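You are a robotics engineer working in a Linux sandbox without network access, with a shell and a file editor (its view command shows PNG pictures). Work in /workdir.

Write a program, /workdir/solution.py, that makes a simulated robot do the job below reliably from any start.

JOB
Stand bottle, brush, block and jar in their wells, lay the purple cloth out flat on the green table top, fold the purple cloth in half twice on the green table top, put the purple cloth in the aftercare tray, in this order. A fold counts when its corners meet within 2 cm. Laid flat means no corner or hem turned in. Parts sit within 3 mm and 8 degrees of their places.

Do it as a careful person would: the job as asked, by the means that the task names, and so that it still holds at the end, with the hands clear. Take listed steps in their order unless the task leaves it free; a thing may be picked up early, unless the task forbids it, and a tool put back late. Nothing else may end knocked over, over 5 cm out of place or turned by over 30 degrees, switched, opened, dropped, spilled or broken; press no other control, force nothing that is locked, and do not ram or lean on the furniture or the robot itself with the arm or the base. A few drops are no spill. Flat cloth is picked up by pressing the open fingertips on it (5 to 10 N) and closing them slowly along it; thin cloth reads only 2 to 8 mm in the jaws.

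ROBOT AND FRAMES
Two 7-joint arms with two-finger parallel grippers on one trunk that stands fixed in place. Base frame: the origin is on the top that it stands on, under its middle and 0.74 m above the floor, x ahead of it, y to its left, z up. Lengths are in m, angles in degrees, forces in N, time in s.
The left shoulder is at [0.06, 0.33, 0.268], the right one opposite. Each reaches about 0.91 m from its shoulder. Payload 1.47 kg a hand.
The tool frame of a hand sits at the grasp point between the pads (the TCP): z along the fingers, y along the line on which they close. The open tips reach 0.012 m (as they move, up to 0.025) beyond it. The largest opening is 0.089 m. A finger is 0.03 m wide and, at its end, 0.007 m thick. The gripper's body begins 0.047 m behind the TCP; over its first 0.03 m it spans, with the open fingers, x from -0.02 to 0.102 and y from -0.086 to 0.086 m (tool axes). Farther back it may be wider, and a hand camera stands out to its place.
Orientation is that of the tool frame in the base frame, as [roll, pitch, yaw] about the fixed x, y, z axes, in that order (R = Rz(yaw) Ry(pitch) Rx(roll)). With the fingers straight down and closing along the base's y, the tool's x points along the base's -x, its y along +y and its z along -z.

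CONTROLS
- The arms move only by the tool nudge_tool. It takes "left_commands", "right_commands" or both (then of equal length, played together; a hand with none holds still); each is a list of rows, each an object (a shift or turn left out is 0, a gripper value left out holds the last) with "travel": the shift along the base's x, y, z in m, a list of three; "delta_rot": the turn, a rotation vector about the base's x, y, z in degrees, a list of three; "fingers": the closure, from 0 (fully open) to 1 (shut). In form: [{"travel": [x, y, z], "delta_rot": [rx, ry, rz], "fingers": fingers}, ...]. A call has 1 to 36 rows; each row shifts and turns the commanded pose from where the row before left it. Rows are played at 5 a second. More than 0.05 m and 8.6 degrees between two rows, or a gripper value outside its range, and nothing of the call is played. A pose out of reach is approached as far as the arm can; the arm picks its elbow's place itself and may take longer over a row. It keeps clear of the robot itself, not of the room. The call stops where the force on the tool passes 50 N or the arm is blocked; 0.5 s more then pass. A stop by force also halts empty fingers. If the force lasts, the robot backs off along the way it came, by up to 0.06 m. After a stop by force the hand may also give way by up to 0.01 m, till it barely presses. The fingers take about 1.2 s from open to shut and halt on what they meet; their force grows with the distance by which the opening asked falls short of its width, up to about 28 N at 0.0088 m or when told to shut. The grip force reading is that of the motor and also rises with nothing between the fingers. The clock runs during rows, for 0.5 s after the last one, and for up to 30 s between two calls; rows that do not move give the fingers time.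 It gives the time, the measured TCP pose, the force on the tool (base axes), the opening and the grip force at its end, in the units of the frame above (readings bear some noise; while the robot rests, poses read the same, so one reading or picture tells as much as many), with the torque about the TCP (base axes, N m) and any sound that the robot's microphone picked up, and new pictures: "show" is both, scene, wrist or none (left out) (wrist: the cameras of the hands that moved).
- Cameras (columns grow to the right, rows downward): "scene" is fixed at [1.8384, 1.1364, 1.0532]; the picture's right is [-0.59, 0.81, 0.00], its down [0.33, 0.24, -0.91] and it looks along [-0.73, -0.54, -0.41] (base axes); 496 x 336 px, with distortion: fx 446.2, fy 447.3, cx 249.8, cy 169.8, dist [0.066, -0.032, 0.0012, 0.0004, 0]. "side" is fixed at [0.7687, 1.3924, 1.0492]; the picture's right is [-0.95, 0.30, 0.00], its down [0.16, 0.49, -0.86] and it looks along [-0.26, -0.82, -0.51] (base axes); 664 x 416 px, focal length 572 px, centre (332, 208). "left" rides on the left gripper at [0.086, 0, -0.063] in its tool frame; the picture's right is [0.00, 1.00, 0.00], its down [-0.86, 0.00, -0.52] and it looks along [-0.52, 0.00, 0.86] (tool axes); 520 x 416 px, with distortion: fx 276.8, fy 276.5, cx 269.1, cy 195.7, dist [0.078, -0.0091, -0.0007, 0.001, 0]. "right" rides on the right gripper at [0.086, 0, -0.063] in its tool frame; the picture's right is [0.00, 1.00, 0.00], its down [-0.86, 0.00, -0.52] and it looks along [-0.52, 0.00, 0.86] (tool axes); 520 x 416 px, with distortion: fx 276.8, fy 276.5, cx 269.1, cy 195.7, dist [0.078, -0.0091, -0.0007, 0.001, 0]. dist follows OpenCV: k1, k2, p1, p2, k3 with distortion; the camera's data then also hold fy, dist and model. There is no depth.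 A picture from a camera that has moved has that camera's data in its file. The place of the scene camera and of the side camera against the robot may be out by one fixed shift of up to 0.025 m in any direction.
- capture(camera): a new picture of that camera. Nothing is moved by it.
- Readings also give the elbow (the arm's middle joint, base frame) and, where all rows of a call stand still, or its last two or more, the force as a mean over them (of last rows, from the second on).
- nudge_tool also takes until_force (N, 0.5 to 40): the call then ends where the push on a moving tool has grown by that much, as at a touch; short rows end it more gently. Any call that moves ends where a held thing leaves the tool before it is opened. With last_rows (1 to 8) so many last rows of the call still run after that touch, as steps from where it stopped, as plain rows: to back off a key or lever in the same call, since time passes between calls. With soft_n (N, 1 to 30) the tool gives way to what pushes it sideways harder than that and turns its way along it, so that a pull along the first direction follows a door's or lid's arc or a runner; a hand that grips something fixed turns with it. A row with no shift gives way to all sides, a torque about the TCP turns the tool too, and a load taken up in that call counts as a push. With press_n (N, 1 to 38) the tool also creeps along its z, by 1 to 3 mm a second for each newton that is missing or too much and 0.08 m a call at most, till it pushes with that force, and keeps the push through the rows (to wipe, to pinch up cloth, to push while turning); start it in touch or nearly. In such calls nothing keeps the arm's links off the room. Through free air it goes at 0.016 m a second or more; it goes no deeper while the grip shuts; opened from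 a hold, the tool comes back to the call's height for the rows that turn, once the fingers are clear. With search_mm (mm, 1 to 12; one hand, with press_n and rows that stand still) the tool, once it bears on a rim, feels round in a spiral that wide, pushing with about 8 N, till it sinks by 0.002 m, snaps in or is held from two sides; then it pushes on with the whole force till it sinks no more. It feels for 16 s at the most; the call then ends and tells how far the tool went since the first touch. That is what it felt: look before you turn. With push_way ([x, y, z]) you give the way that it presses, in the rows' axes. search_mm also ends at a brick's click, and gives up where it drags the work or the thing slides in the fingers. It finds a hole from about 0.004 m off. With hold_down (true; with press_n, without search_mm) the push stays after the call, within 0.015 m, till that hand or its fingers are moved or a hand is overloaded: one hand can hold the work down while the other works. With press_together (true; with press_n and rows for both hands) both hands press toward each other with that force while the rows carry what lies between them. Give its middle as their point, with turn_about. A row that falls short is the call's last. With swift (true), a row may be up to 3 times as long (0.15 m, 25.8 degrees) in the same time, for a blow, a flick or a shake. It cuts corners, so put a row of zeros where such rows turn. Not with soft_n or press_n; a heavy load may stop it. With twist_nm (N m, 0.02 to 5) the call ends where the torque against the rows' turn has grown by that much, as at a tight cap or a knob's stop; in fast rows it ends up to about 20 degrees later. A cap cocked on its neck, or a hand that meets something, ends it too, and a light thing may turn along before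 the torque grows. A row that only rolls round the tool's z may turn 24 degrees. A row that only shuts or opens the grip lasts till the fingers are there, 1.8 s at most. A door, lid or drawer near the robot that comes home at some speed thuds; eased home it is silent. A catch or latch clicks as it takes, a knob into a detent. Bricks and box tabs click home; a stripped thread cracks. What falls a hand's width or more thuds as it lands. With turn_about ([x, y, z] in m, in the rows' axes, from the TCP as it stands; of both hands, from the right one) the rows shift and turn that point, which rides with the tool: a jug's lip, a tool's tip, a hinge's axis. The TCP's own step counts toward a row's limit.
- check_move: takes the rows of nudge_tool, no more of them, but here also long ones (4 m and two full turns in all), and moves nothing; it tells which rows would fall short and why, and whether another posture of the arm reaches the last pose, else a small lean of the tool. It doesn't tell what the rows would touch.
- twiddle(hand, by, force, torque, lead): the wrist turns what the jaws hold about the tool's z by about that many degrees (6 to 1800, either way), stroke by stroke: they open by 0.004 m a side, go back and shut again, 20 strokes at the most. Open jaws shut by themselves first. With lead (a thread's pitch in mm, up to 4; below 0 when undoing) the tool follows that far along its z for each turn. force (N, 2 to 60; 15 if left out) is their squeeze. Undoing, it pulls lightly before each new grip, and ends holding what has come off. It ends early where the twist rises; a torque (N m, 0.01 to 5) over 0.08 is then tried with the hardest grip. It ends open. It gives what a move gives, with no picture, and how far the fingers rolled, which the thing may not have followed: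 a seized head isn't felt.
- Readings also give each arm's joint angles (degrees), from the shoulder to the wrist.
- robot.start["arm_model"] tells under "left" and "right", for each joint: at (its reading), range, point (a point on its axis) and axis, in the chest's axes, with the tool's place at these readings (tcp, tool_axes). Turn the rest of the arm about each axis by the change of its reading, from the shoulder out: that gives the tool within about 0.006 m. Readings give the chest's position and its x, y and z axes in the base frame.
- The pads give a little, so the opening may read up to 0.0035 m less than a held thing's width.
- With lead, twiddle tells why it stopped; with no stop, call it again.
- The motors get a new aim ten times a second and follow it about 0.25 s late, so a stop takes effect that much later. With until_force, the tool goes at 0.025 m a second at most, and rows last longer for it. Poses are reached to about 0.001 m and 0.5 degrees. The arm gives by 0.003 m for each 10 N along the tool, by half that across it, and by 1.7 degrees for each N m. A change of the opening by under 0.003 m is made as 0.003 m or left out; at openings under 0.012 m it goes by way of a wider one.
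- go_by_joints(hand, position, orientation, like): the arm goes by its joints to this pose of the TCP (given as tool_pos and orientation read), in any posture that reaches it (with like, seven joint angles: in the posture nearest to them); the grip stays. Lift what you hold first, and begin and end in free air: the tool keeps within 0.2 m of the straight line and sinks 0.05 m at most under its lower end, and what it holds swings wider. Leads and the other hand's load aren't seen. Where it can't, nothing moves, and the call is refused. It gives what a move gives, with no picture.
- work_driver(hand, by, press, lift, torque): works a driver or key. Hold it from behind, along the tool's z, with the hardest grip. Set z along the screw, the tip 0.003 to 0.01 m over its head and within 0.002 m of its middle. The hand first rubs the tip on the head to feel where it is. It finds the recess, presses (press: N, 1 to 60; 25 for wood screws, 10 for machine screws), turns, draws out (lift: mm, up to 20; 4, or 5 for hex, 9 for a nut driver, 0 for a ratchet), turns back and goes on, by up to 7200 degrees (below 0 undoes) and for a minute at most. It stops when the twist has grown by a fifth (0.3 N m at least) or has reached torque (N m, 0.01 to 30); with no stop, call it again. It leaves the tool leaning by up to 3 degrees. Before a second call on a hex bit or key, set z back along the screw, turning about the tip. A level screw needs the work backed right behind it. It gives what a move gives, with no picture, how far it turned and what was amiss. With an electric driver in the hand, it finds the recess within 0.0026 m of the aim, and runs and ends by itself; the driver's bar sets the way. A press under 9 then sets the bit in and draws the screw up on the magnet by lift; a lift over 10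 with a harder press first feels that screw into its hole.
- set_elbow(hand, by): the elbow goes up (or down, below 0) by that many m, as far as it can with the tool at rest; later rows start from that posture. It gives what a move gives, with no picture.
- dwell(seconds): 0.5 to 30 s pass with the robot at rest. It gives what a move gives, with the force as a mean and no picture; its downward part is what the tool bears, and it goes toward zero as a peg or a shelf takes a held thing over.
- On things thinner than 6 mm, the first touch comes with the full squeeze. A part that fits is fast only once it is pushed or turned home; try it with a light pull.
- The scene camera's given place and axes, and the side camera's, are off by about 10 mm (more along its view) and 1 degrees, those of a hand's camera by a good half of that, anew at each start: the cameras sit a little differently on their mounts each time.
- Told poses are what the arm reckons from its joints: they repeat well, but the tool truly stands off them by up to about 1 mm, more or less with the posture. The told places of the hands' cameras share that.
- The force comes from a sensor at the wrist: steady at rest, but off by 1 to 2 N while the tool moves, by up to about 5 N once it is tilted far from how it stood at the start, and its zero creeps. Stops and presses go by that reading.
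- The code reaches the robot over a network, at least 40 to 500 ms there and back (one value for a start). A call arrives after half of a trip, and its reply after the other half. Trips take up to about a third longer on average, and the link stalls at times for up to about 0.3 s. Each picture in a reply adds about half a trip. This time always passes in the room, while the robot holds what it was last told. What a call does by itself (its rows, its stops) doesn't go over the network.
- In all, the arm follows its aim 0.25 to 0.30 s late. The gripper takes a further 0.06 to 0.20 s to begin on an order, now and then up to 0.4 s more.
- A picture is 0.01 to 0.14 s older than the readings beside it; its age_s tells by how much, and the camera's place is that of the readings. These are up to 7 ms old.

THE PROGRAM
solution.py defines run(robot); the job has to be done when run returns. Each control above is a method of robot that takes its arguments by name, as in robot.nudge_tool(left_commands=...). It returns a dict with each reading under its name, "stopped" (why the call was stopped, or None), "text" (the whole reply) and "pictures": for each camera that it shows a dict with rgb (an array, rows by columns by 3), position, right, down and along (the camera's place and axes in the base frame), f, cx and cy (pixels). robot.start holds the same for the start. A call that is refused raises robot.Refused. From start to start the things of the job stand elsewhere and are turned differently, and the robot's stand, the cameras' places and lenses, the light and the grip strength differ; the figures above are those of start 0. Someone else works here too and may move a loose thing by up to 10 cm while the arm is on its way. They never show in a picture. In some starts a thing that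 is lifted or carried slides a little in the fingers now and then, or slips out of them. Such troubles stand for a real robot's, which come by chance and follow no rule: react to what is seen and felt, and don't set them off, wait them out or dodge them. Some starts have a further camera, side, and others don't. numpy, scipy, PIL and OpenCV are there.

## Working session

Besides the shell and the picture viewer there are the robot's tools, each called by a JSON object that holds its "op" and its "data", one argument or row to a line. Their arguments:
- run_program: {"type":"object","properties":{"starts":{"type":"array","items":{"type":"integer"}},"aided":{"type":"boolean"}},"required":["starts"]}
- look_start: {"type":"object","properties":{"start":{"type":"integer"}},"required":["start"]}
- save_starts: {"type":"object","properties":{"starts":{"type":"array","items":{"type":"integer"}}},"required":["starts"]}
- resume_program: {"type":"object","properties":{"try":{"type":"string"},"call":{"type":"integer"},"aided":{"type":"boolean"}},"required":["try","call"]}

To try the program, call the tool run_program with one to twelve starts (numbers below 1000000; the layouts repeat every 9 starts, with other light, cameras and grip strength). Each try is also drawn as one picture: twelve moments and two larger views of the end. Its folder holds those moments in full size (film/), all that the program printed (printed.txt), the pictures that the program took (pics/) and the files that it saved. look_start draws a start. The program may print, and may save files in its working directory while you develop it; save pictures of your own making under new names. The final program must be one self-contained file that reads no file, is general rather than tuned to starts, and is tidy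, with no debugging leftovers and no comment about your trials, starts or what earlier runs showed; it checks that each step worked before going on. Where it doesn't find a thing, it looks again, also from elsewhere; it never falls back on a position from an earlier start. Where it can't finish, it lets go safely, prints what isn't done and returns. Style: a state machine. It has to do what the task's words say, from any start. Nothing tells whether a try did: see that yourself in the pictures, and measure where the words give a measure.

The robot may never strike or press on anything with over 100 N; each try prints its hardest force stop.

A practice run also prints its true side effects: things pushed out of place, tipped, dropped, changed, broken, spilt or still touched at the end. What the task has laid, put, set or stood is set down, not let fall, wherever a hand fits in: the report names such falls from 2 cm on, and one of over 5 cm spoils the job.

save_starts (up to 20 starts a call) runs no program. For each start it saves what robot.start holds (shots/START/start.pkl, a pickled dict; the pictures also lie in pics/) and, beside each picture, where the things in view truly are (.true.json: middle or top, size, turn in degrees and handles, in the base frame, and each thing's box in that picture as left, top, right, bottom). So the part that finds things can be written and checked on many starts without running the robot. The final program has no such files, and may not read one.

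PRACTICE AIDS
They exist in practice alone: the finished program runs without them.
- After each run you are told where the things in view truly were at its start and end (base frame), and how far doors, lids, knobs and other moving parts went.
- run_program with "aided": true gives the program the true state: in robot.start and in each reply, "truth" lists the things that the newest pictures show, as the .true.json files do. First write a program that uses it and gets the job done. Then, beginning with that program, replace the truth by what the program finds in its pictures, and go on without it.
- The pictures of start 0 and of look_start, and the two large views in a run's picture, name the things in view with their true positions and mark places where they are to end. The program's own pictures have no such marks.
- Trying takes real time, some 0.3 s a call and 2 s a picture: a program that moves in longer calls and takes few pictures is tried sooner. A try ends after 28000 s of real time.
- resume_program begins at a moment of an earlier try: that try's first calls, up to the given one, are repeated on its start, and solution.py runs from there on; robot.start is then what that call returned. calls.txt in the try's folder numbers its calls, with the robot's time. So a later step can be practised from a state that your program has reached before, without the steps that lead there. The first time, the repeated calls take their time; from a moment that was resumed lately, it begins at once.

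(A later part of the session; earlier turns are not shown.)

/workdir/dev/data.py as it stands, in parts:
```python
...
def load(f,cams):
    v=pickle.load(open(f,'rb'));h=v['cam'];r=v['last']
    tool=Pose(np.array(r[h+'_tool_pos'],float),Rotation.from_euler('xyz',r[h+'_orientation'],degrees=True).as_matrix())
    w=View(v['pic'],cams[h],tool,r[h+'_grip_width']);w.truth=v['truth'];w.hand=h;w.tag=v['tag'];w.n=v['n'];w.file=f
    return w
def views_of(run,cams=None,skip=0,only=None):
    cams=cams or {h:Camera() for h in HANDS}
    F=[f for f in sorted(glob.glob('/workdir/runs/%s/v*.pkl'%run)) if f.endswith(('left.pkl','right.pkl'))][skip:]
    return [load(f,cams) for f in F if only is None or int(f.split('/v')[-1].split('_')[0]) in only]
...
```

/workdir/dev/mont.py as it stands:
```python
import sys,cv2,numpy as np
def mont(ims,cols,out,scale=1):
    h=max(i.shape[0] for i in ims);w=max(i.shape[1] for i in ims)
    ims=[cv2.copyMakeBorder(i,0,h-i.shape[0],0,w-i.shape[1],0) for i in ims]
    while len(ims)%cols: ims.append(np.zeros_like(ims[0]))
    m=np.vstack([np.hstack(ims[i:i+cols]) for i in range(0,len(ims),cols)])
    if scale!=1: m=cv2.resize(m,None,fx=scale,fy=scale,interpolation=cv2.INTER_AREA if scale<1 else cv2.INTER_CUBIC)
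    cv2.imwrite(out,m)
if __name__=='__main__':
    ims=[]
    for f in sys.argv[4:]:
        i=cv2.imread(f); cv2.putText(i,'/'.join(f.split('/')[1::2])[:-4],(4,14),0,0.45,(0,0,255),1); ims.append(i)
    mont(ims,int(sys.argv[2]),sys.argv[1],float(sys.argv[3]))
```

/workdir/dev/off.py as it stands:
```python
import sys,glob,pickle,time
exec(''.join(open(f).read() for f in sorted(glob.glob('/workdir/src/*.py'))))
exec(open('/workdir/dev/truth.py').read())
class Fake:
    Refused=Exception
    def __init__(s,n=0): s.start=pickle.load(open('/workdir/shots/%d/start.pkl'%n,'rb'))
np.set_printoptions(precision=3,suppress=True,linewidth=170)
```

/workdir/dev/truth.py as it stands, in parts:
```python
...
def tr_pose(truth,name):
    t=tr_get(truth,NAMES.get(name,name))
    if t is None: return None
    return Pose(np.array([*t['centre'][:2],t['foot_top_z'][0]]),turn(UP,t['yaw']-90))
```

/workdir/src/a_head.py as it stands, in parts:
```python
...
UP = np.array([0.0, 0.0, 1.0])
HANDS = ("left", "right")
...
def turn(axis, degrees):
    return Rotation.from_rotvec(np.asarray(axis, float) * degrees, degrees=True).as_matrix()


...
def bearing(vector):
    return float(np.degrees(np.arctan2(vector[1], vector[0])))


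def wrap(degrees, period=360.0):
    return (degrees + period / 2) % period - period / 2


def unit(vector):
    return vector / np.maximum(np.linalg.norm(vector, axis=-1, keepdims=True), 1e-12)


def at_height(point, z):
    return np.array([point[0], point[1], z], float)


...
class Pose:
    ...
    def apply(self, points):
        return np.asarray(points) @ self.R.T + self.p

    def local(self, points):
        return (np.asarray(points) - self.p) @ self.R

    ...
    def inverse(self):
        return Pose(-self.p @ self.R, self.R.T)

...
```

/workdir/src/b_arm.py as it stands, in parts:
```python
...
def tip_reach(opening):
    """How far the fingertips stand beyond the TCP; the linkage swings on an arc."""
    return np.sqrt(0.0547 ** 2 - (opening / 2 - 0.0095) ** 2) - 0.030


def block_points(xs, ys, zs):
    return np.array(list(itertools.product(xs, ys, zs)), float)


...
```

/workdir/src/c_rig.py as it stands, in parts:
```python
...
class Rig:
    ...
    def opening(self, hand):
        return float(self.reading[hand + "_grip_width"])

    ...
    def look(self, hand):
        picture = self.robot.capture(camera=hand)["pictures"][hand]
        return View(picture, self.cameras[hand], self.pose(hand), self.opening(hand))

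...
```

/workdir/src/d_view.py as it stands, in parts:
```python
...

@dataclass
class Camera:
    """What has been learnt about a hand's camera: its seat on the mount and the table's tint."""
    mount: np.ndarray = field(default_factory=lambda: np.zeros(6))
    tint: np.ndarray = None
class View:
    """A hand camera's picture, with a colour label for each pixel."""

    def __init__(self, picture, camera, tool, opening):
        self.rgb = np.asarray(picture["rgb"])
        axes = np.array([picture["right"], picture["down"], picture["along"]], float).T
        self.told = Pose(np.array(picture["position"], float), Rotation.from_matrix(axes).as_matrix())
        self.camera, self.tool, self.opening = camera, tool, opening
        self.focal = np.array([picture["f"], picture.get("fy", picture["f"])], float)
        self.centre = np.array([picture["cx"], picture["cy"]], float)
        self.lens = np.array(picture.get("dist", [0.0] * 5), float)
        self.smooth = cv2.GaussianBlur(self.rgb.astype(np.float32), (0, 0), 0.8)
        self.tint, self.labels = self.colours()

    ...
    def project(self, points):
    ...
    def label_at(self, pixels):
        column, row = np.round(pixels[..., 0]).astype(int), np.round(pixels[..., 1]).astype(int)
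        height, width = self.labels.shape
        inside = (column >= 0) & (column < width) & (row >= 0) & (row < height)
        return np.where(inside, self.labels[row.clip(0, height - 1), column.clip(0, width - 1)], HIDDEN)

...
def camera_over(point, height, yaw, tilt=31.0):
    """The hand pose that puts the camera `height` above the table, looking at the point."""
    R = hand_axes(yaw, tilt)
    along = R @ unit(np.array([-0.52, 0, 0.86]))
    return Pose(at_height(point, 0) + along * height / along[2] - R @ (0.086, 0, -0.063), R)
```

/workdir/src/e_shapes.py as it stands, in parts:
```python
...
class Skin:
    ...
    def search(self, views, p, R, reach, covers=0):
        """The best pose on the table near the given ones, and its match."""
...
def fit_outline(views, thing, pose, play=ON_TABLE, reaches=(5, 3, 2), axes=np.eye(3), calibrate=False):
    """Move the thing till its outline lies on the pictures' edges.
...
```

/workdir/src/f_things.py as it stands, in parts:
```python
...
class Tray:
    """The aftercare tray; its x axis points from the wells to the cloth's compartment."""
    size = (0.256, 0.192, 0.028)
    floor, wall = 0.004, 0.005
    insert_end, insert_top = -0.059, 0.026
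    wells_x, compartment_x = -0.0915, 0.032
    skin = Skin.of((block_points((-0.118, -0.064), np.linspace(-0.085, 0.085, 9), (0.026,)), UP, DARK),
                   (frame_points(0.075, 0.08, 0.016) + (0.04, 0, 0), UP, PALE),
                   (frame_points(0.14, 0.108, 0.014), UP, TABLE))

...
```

View /workdir/tmp/a.png

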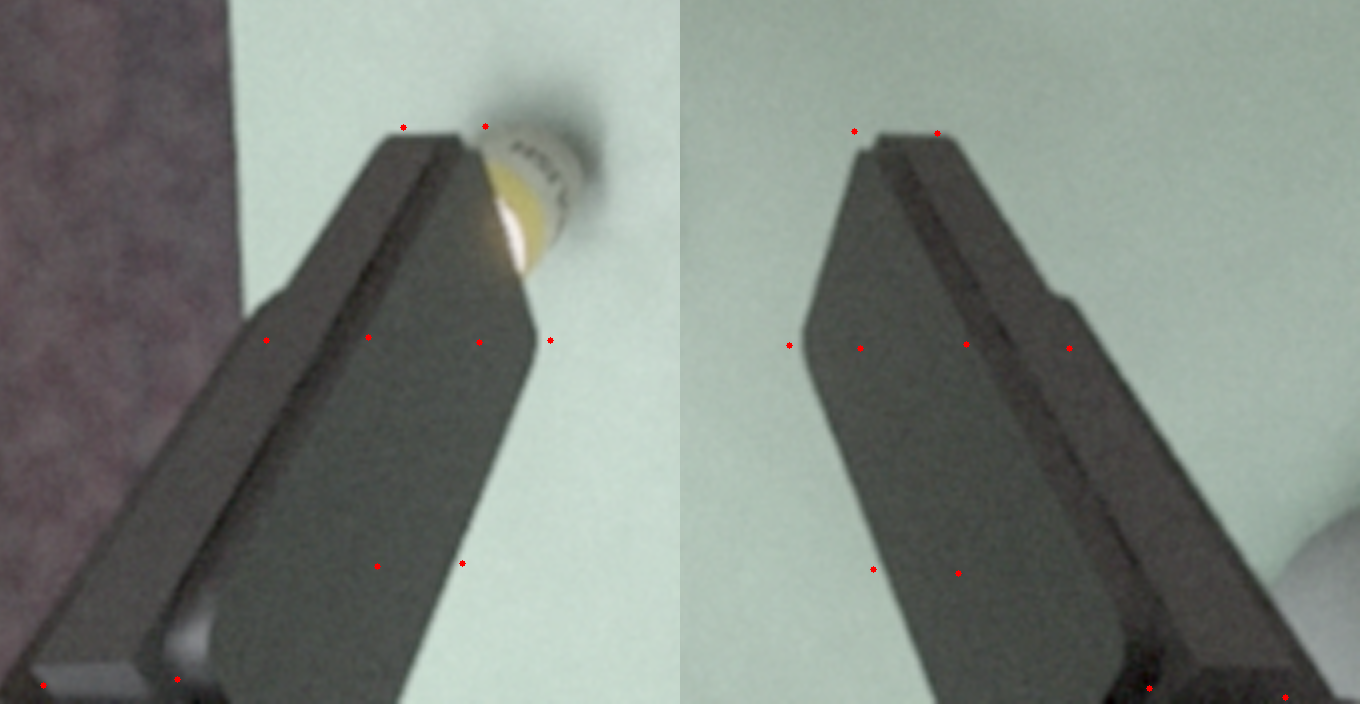

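```bash
cd /workdir && cat > dev/geo.py <<'P'
exec(open('/workdir/dev/data.py').read())
from scipy import sparse
G0=dict(ox=.128,oy=.096,ch=.0015,cz=.0015,bot=0.,iy=.091,ib=-.123,ie=-.059,it=.026,io=.027,ifl=.004,wx=.165,wy=.1,wch=.001,wbot=0.,
  s1=0.,s2a=0.001,s2b=0.001,s3a=0.001,s3b=0.0,s4a=.009,s4b=.009,s5a=.0105,s5b=.0105)
K=list(G0)
def verts(kind,g,eye=None,side=1,v=None):
    if kind=='tray':
        return np.vstack([block_points((-g['ox']+g['bot'],g['ox']-g['bot']),(-g['oy']+g['bot'],g['oy']-g['bot']),(0,)),block_points((-g['ox'],g['ox']),(-g['oy'],g['oy']),(.028-g['cz'],)),block_points((-g['ox']+g['ch'],g['ox']-g['ch']),(-g['oy']+g['ch'],g['oy']-g['ch']),(.028,))])
    if kind=='wood':
        return np.vstack([block_points((-g['wx']+g['wbot'],g['wx']-g['wbot']),(-g['wy']+g['wbot'],g['wy']-g['wbot']),(0,)),block_points((-g['wx'],g['wx']),(-g['wy'],g['wy']),(.018-g['wch'],))])
    if kind=='ins':
        x,y=g['ib'],g['iy'];front=g['ifl'] if eye[0]>-.059 else g['it']
        H=[g['io'] if o else g['it'] for o in (eye[1]<-.091,eye[0]<-.123,eye[1]>.091)]+[front]
        c=[(g['ie'],-y),(x,-y),(x,y),(g['ie'],y),(g['ie'],-y)]
        return np.array([(*c[k+e],z) for k,z in enumerate(H) for e in (0,1)])
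    if kind=='fin':
        P=np.array([(.015,.0035,g['s1']),(.015,.0075,g['s1']),(.010,g['s2a'],0),(-.012,g['s2b'],0),(-.015,g['s3a'],-.004),(-.015,g['s3b'],-.028),(.015,g['s4a'],-.002),(.015,g['s4b'],-.012),(.015,g['s5a'],-.019),(.015,g['s5b'],-.03)])
        return (P+(0,v.opening/2,tip_reach(v.opening)))*(1,side,1)
def edges(view,pixels,normals,reach,contrast):
    steps=np.arange(-reach-1,reach+1.1,0.5);lines=(pixels[:,None]+steps[:,None]*normals[:,None]).astype(np.float32)
    prof=cv2.remap(view.smooth,lines[...,0],lines[...,1],cv2.INTER_LINEAR,borderMode=cv2.BORDER_REPLICATE)
    if abs(sum(contrast))<0.1: prof=prof/prof.mean(-1,keepdims=True)
    else: prof=prof/(prof.mean((1,2),keepdims=True)+15)
    slope=(prof[:,:-2]-prof[:,2:])@unit(np.array(contrast,float))
    peak=(slope[:,1:-1]>=slope[:,:-2])&(slope[:,1:-1]>slope[:,2:])
    best=(slope[:,1:-1]*peak*np.exp(-0.5*(steps[2:-2]/reach)**2)).argmax(1);row=np.arange(len(best))
    b,t,a=(slope[row,best+k] for k in range(3))
    return steps[2:-2][best]+0.25*(b-a)/np.minimum(b-2*t+a,-1e-9),t*peak[row,best]
sets=[]
for s in (1,2,4,5,6,7,8,9):
    V=views_of('049_start%d'%s,skip=2)
    for h,thing,name in (('right',Tray,'aftercare tray'),('left',WoodenTray,'wooden tray')):
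        W=[v for v in V if v.hand==h];pose,m=thing.search(W);f=fit_outline(W,thing,pose,reaches=(12,8,5,3,2),calibrate=True)
        T=tr_pose(W[0].truth,name)
        if T.R[:,0]@f.pose.R[:,0]<0: T=Pose(T.p,T.R@turn(UP,180))
        sets.append(dict(W=W,T=T,h=h,x=np.r_[W[0].camera.mount/MOUNT_PLAY,(f.pose.p-T.p)[:2]*1000,wrap(bearing(f.pose.R[:,0])-bearing(T.R[:,0]))]))
def posed(S,x):
    S['W'][0].camera.mount=x[:6]*MOUNT_PLAY
    return Pose(S['T'].p+np.r_[x[6:8]/1000,0],turn(UP,x[8])@S['T'].R)
CON={'tray':(1,-1,0),'wood':(1,0,-1),'ins':(-1,-1,-1),'fin':(-1,-1,-1)}
def measure(S,g,reach):
    pose=posed(S,S['x']);M=[]
    for v in S['W']:
        eye=pose.local(v.pose.p)
        for kind,side in ([('tray',1),('ins',1)] if S['h']=='right' else [('wood',1)])+[('fin',1),('fin',-1)]:
            X=verts(kind,g,eye,side,v);P=v.tool if kind=='fin' else pose;px=v.project(P.apply(X))
            if kind in('tray','wood'): o=cv2.convexHull(px.astype(np.float32),returnPoints=False)[:,0];E=list(zip(o,np.roll(o,-1)))
            else: E=[(k,k+1) for k in range(0,len(X),2)]
            cen=v.project(P.apply(X.mean(0)))
            for e,(i,j) in enumerate(E):
                L=np.linalg.norm(px[i]-px[j])
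                if L<(8 if kind=='fin' else 25): continue
                t=np.linspace(0.12,0.88,int(min(L/4,30))+2)[:,None];p=v.project(P.apply(X[i]+(X[j]-X[i])*t));d=unit(v.project(P.apply(X[i]+(X[j]-X[i])*(t+.01)))-p);n=d[:,::-1]*(1,-1);n*=np.sign(np.sum(n*(p-cen),1))[:,None]
                ok=(p>4).all(1)&(p<(515,411)).all(1)
                if kind!='fin':
                    for o in (-3,0,3): ok&=v.label_at(p+o*n)&(HIDDEN|PURPLE|PINK|TEAL)==0
                    if kind!='ins': ok&=v.label_at(p+5*n)==TABLE
                if not ok.any(): continue
                off,st=edges(v,p[ok],n[ok],reach*(2 if kind=='fin' else 1),CON[kind]);k=st>(0.08 if kind in('fin','ins') else 0.012)
                if k.any(): M.append((v,kind,side,eye,i,j,t[ok][k],(p[ok]+off[:,None]*n[ok])[k],n[ok][k],e))
    S['M']=M
def res(S,x,g,raw=False):
    pose=posed(S,x);out=[];cache={}
    for v,kind,side,eye,i,j,t,m,n,e in S['M']:
        key=(id(v),kind,side)
        if key not in cache: cache[key]=verts(kind,g,eye,side,v)
        X=cache[key];P=v.tool if kind=='fin' else pose
        out.append(np.sum((v.project(P.apply(X[i]+(X[j]-X[i])*t))-m)*n,1))
    if raw: return out
    return np.r_[np.concatenate(out),x[:6]*0.5,x[6:8]*3,x[8]*3]
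g=np.array([G0[k] for k in K]);gd=lambda g:dict(zip(K,g))
for it,reach in enumerate((6,5,4,3,2,2,2,2)):
    N=len(K)+9*len(sets);A=np.zeros((N,N));b=np.zeros(N)
    for q,S in enumerate(sets):
        measure(S,gd(g),reach);r=res(S,S['x'],gd(g));J=[]
        for k in range(len(K)): d=np.zeros(len(K));d[k]=1e-4;J.append((res(S,S['x'],gd(g+d))-r)*10)
        for k in range(9): d=np.zeros(9);d[k]=.01;J.append((res(S,S['x']+d,gd(g))-r)*100)
        J=np.array(J).T;w=1/(1+(r/(0.3*reach))**2);w[-9:]=1
        idx=np.r_[np.arange(len(K)),len(K)+9*q+np.arange(9)];A[np.ix_(idx,idx)]+=J.T@(J*w[:,None]);b[idx]-=J.T@(r*w)
    A[:len(K),:len(K)]+=np.eye(len(K))*3;b[:len(K)]-=3*(g-[G0[k] for k in K])*1000
    d=np.linalg.solve(A,b);g=g+d[:len(K)]/1000
    for q,S in enumerate(sets): S['x']=S['x']+d[len(K)+9*q:][:9]
np.set_printoptions(precision=2)
print({k:round(x*1000,2) for k,x in gd(g).items()})
st={}
for S in sets:
    print(S['h'],S['x'][:6]*MOUNT_PLAY*(1000,1000,1000,1,1,1),S['x'][6:])
    for m,r in zip(S['M'],res(S,S['x'],gd(g),True)): st.setdefault((m[1],m[-1] if m[1] in('fin','ins') else int(m[4]//4)),[]).append(np.median(r))
for k in sorted(st): print(k,len(st[k]),'%.2f %.2f'%(np.median(st[k]),np.std(st[k])))
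P
time python3 dev/geo.py | sed 's/np.float64//g'
```

```text
{'ox': (129.15), 'oy': (96.89), 'ch': (1.32), 'cz': (1.22), 'bot': (0.84), 'iy': (91.96), 'ib': (-124.04), 'ie': (-60.1), 'it': (25.68), 'io': (25.91), 'ifl': (3.99), 'wx': (165.31), 'wy': (100.58), 'wch': (1.35), 'wbot': (0.64), 's1': (-0.52), 's2a': (1.0), 's2b': (1.06), 's3a': (0.86), 's3b': (0.87), 's4a': (8.55), 's4b': (8.58), 's5a': (9.64), 's5b': (9.77)}
right [-0.92 -3.05 -3.79 -0.07  0.07 -0.77] [-0.45  0.39  0.69]
left [-3.12  0.21  3.8  -0.14  0.28  0.01] [-0.81 -0.    0.85]
right [ 0.73 -2.08  4.32  0.72 -0.67 -0.05] [0.27 0.43 0.4 ]
left [ 2.34  0.49  2.78 -0.61  0.77 -0.05] [-1.23  0.13 -0.49]
right [-4.69 -5.3  10.63 -0.77  0.67  0.11] [1.56 0.2  0.36]
left [ -2.75  -1.1  -10.19   0.83   0.31  -0.65] [0.24 0.78 0.33]
right [ 0.67 -4.66  2.5  -0.05  0.1  -0.21] [ 0.84 -0.53  0.05]
left [-0.92 -5.02  0.93 -0.12  0.57 -0.09] [ 1.12 -0.3   0.47]
right [ -6.65   0.04 -13.95  -0.03  -0.6   -0.42] [ 1.21 -0.79 -0.49]
left [ 0.72 -2.72 -2.67 -0.42 -0.02  0.15] [ 0.71  0.57 -0.17]
right [ 1.77 -1.5  -3.81 -0.37  0.33 -0.49] [ 0.27  0.74 -0.13]
left [-1.04  3.4  -5.91 -0.03  0.05 -0.29] [-0.12  0.89  0.43]
right [  2.9   -1.98 -11.72   0.23  -0.64  -0.23] [ 0.53 -0.75  0.61]
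left [-0.16 -1.94 -1.1  -0.16 -0.19 -0.06] [ 0.44 -0.35 -0.23]
right [ 0.53 -1.    9.47 -0.26  0.55  0.23] [-0.07  0.47 -0.03]
left [ 0.77  2.07  5.52 -0.08 -0.07 -0.2 ] [-0.52 -0.1  -0.09]
('fin', 0) 112 0.06 1.42
('fin', 1) 111 0.02 1.37
('fin', 2) 112 0.02 1.47
('fin', 3) 110 0.03 1.59
('fin', 4) 107 0.03 1.81
('ins', 0) 23 -0.03 0.23
('ins', 1) 32 -0.01 0.17
('ins', 2) 32 -0.08 0.35
('ins', 3) 32 0.01 0.14
('tray', 0) 37 -0.01 0.58
('tray', 1) 74 -0.02 0.27
('tray', 2) 3 -0.08 0.07
('wood', 0) 13 -0.08 0.29
('wood', 1) 82 -0.03 0.32
real	0m19.908s
user	0m27.244s
sys	0m0.654s
```

```bash
cd /workdir && cat >> dev/geo.py <<'P'
np.set_printoptions(precision=1)
for S in sets:
    D={}
    for m,r in zip(S['M'],res(S,S['x'],gd(g),True)):
        if m[1]=='fin': D.setdefault((m[2],m[-1]),[]).append(np.median(r))
    print(S['h'][0],[v.opening for v in S['W']][:2],np.array([np.median(D.get((s,e),[np.nan])) for s in (-1,1) for e in range(5)]),'%.1f'%np.median([np.std(x) for x in D.values()]))
P
python3 dev/geo.py | tail -16
```

```text
r [0.0889, 0.0889] [ 0.5  0.3 -0.3  0.2 -0.2 -0.6 -0.2  0.2  0.2 -0. ] 1.2
l [0.0889, 0.0889] [-0.1 -0.3 -0.5  0.   0.3  0.1  0.1  0.1  0.5  2.4] 1.7
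r [0.0888, 0.0888] [ 0.2  0.4 -0.3 -0.1  1.1 -0.1 -0.1  0.1  0.   0.6] 0.9
l [0.0888, 0.0888] [-1.2  0.3 -0.6 -0.1  2.  -1.7 -0.3 -0.1 -0.5 -0.2] 1.4
r [0.0888, 0.0888] [-0.7 -0.1  0.5 -1.1 -0.6 -0.6 -0.3  0.  -0.5  1.1] 1.8
l [0.0888, 0.0888] [ 3.3  0.5 -0.1 -0.3 -1.1  0.  -0.9 -0.4  0.3 -0.4] 1.8
r [0.0888, 0.0888] [ 0.6 -1.1 -1.4  0.1  0.4  0.   0.1  0.3  0.6  0.3] 1.3
l [0.0888, 0.0888] [ 1.1  0.3  0.5  0.  -0.4  0.8  0.1  0.1  0.3 -0.1] 1.3
r [0.0888, 0.0888] [-0.1 -0.6 -0.7  1.1 -1.4  0.3  0.2 -0.5  0.4  1.4] 1.3
l [0.0888, 0.0888] [-0.5  0.2 -0.1 -0.1 -0.2 -0.4  0.5 -0.3  0.6  0. ] 1.6
r [0.0887, 0.0887] [ 0.3 -0.1 -0.2  0.   0.2  0.7  0.4  0.1 -0.1 -0.6] 1.0
l [0.0887, 0.0887] [ 0.8  0.4  0.  -0.2  0.   0.5 -0.4 -0.1 -0.1  0.1] 1.2
r [0.0887, 0.0887] [ 0.6 -0.1 -0.  -0.4 -0.4 -0.8 -0.4 -0.   0.4 -1.3] 1.3
l [0.0887, 0.0887] [-0.1 -0.   1.   0.   0.1  1.   0.  -0.3 -0.3  0. ] 1.3
r [0.0888, 0.0888] [-0.1  1.1  0.2 -1.1  1.  -0.8  0.2  0.2 -0.9  0.6] 1.3
l [0.0888, 0.0888] [-0.9  0.   1.1 -1.5  0.2 -0.3 -0.1  0.   0.2  2. ] 1.1
```

```bash
cd /workdir && python3 - <<'P'
exec(open('/workdir/dev/data.py').read())
np.set_printoptions(precision=2)
for s in (1,2,4):
    for v in views_of('049_start%d'%s):
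        r=v.tool.inverse()@v.told;print(s,v.hand,r.p*1000,Rotation.from_matrix(r.R).as_euler('xyz',degrees=True),v.focal,v.centre) if v.hand=='right' else 0
P
```

```text
1 right [ 86.2   0.4 -63.7] [-31.19   0.01  90.01] [276.8 276.5] [269.1 195.7]
1 right [ 86.65   0.49 -63.41] [-31.13  -0.    90.04] [276.8 276.5] [269.1 195.7]
1 right [ 85.91   0.21 -63.85] [-31.1   -0.    90.03] [276.8 276.5] [269.1 195.7]
1 right [ 85.74  -0.43 -64.12] [-31.12  -0.03  90.09] [276.8 276.5] [269.1 195.7]
1 right [ 86.39  -0.01 -63.5 ] [-31.11  -0.07  90.1 ] [276.8 276.5] [269.1 195.7]
2 right [ 85.7   0.6 -63.8] [-31.12  -0.16  90.1 ] [276.8 276.5] [269.1 195.7]
2 right [ 86.06   0.58 -63.46] [-31.06  -0.11  90.17] [276.8 276.5] [269.1 195.7]
2 right [ 85.72  -0.05 -63.86] [-30.95   0.09  89.99] [276.8 276.5] [269.1 195.7]
2 right [ 86.3   -0.42 -63.41] [-31.22   0.09  90.13] [276.8 276.5] [269.1 195.7]
2 right [ 86.82   0.2  -64.02] [-31.3   -0.08  90.15] [276.8 276.5] [269.1 195.7]
4 right [ 85.69   0.15 -63.95] [-31.08   0.02  89.92] [276.8 276.5] [269.1 195.7]
4 right [ 85.87   0.52 -63.94] [-31.13  -0.02  89.92] [276.8 276.5] [269.1 195.7]
4 right [ 86.24  -0.7  -64.02] [-31.16  -0.05  89.96] [276.8 276.5] [269.1 195.7]
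4 right [ 86.99   0.18 -63.59] [-31.16  -0.01  89.99] [276.8 276.5] [269.1 195.7]
4 right [ 86.66   0.76 -63.8 ] [-31.12  -0.07  89.93] [276.8 276.5] [269.1 195.7]
```

```bash
cd /workdir && python3 - <<'P'
exec(open('/workdir/dev/data.py').read())
A=[]
for s in range(18):
    st=Fake(s).start
    for h in HANDS:
        pic=st['pictures'][h];tool=Pose(np.array(st[h+'_tool_pos']),Rotation.from_euler('xyz',st[h+'_orientation'],degrees=True).as_matrix())
        v=View(pic,Camera(),tool,0.0888);r=tool.inverse()@v.told;A.append(np.r_[r.p*1000,Rotation.from_matrix(r.R).as_euler('xyz',degrees=True),v.focal,v.centre])
A=np.array(A);print(A.mean(0),A.std(0))
P
python3 - <<'P'
p='/workdir/src/d_view.py';s=open(p).read()
s=s.replace("def __init__(self, picture, camera, tool, opening):","def __init__(self, picture, camera, opening):").replace("self.camera, self.tool, self.opening = camera, tool, opening","self.camera, self.opening = camera, opening\n        self.tool = self.told @ CAMERA_SEAT.inverse()")
s=s.replace('''

@dataclass
class Camera:''','''
CAMERA_SEAT = Pose(np.array([0.0862, 0.0, -0.0635]), turn(UP, 90) @ turn((1, 0, 0), -31.12))


@dataclass
class Camera:''')
s=s.replace('''    along = R @ unit(np.array([-0.52, 0, 0.86]))
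    return Pose(at_height(point, 0) + along * height / along[2] - R @ (0.086, 0, -0.063), R)''','''    along = R @ CAMERA_SEAT.R[:, 2]
    return Pose(at_height(point, 0) + along * height / along[2] - R @ CAMERA_SEAT.p, R)''')
open(p,'w').write(s)
p='/workdir/src/c_rig.py';s=open(p).read()
s=s.replace("self.cameras[hand], self.pose(hand), self.opening(hand)","self.cameras[hand], self.opening(hand)")
open(p,'w').write(s)
p='/workdir/dev/data.py';s=open(p).read()
s=s.replace("w=View(v['pic'],cams[h],tool,r[h+'_grip_width']);","w=View(v['pic'],cams[h],r[h+'_grip_width']);w.read=tool\n    if globals().get('USE_READ'): w.told=tool@CAMERA_SEAT;w.tool=tool\n    ")
open(p,'w').write(s)
P
python3 dev/geo.py | sed 's/np.float64//g' | head -33; sed 's/^from scipy import sparse/USE_READ=1/' dev/geo.py > tmp/geo2.py; python3 tmp/geo2.py | grep "^('"
```

```text
[ 86.266  -0.006 -63.651 -31.158  -0.004  89.999 276.8   276.5   269.1   195.7  ] [0.497 0.519 0.163 0.046 0.068 0.061 0.    0.    0.    0.   ]
{'ox': (129.4), 'oy': (97.27), 'ch': (1.23), 'cz': (2.15), 'bot': (1.54), 'iy': (91.97), 'ib': (-124.02), 'ie': (-60.15), 'it': (25.75), 'io': (26.27), 'ifl': (4.16), 'wx': (165.21), 'wy': (100.53), 'wch': (1.43), 'wbot': (0.7), 's1': (-0.4), 's2a': (0.72), 's2b': (0.79), 's3a': (0.64), 's3b': (0.63), 's4a': (8.21), 's4b': (8.22), 's5a': (9.22), 's5b': (9.35)}
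right [-0.65 -2.77 -3.21 -0.06  0.01 -0.56] [-0.73  0.49  0.47]
left [-3.55  0.62  3.97 -0.08  0.33  0.38] [-1.01  0.13  0.51]
right [ 0.94 -1.99  4.71  0.7  -0.72  0.14] [-0.04  0.32  0.19]
left [ 1.72  0.73  3.07 -0.59  0.84  0.03] [-1.21  0.19 -0.55]
right [-4.05 -4.79 10.93 -0.71  0.58  0.07] [1.69 0.31 0.4 ]
left [ -1.09  -1.79 -10.29   0.77   0.11  -0.03] [-0.22  1.26 -0.25]
right [ 0.61 -5.05  2.57 -0.12  0.09 -0.09] [ 0.71 -0.73 -0.09]
left [-0.37 -5.03  1.05 -0.12  0.5  -0.03] [ 1.17 -0.33  0.4 ]
right [ -6.81  -0.21 -13.9   -0.07  -0.57  -0.41] [ 1.29 -0.63 -0.48]
left [ 1.03 -3.1  -2.07 -0.46 -0.05  0.27] [ 0.7   0.78 -0.26]
right [ 1.37 -1.3  -3.33 -0.34  0.39 -0.5 ] [ 0.38  1.1  -0.09]
left [-0.73  2.79 -5.58 -0.1   0.02 -0.17] [-0.13  1.06  0.31]
right [  3.28  -1.74 -11.13   0.24  -0.71  -0.09] [ 0.33 -0.4   0.5 ]
left [-0.   -1.94 -0.74 -0.17 -0.21 -0.27] [ 0.71 -0.47 -0.04]
right [ 0.63 -0.7  10.28 -0.23  0.52  0.37] [-0.27  0.77 -0.17]
left [ 0.27  2.21  6.17 -0.08 -0.03 -0.22] [-0.41 -0.14 -0.06]
('fin', 0) 112 -0.00 0.31
('fin', 1) 112 0.00 0.15
('fin', 2) 112 0.00 0.16
('fin', 3) 112 0.04 0.32
('fin', 4) 112 -0.06 0.96
('ins', 0) 23 -0.02 0.25
('ins', 1) 32 -0.00 0.15
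('ins', 2) 32 -0.03 0.30
('ins', 3) 32 0.01 0.14
('tray', 0) 33 0.07 0.55
('tray', 1) 56 -0.01 0.32
('tray', 2) 25 -0.02 0.18
('wood', 0) 13 -0.05 0.32
('wood', 1) 82 -0.04 0.32
r [0.0889, 0.0889] [ 0.4 -0.  -0.1  0.3 -0.4  0.  -0.1  0.1  0.3 -0.1] 0.0
l [0.0889, 0.0889] [-0.1  0.1  0.2  0.2  0.1 -0.1  0.   0.1 -0.1  1.9] 0.0
('fin', 0) 112 0.01 0.29
('fin', 1) 112 0.00 0.14
('fin', 2) 112 0.01 0.16
('fin', 3) 112 0.04 0.32
('fin', 4) 112 -0.04 0.95
('ins', 0) 23 0.03 0.16
('ins', 1) 32 0.01 0.19
('ins', 2) 32 -0.04 0.24
('ins', 3) 32 0.03 0.13
('tray', 0) 30 -0.04 0.36
('tray', 1) 42 -0.04 0.26
('tray', 2) 41 0.00 0.23
('wood', 0) 14 -0.01 0.31
('wood', 1) 81 -0.02 0.21
```

```bash
cd /workdir && python3 tmp/geo2.py | sed 's/np.float64//g' | head -17
```

```text
{'ox': (129.42), 'oy': (97.33), 'ch': (1.43), 'cz': (2.66), 'bot': (1.67), 'iy': (91.99), 'ib': (-123.99), 'ie': (-60.12), 'it': (25.52), 'io': (26.16), 'ifl': (4.06), 'wx': (165.18), 'wy': (100.54), 'wch': (1.66), 'wbot': (0.5), 's1': (-0.35), 's2a': (0.67), 's2b': (0.74), 's3a': (0.63), 's3b': (0.62), 's4a': (8.19), 's4b': (8.21), 's5a': (9.2), 's5b': (9.33)}
right [-0.5  -2.85 -3.1  -0.09 -0.05 -0.51] [-0.38  0.16  0.48]
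left [-3.4   0.57  4.03 -0.09  0.27  0.41] [-0.41  0.01  0.53]
right [ 1.17 -2.06  4.8   0.66 -0.8   0.22] [0.46 0.69 0.19]
left [ 1.77  0.74  3.1  -0.58  0.83  0.06] [-0.17  0.4  -0.41]
right [-4.2  -4.83 11.04 -0.73  0.63  0.02] [1.03 0.17 0.45]
left [ -1.2   -1.81 -10.2    0.78   0.17   0.02] [-0.22  0.27 -0.38]
right [ 0.78 -5.06  2.62 -0.12  0.04 -0.04] [ 0.04  0.18 -0.17]
left [-0.45 -5.09  1.14 -0.15  0.54 -0.03] [0.6  0.36 0.38]
right [ -7.15  -0.19 -13.76  -0.07  -0.5   -0.62] [ 0.53 -0.57 -0.18]
left [ 0.97 -3.07 -1.97 -0.43 -0.03  0.25] [-0.    0.28 -0.22]
right [ 1.32 -1.38 -3.18 -0.36  0.37 -0.59] [ 0.22  0.65 -0.  ]
left [-0.74  2.75 -5.45 -0.1   0.04 -0.14] [-0.04  0.34  0.32]
right [  3.3   -1.78 -11.03   0.23  -0.7   -0.07] [-0.09  0.34  0.45]
left [-0.13 -2.03 -0.61 -0.21 -0.16 -0.3 ] [ 0.15 -0.36  0.01]
right [ 0.62 -0.81 10.42 -0.29  0.51  0.34] [ 0.    0.51 -0.12]
left [ 0.35  2.13  6.28 -0.12 -0.06 -0.2 ] [-0.1  -0.07  0.03]
```

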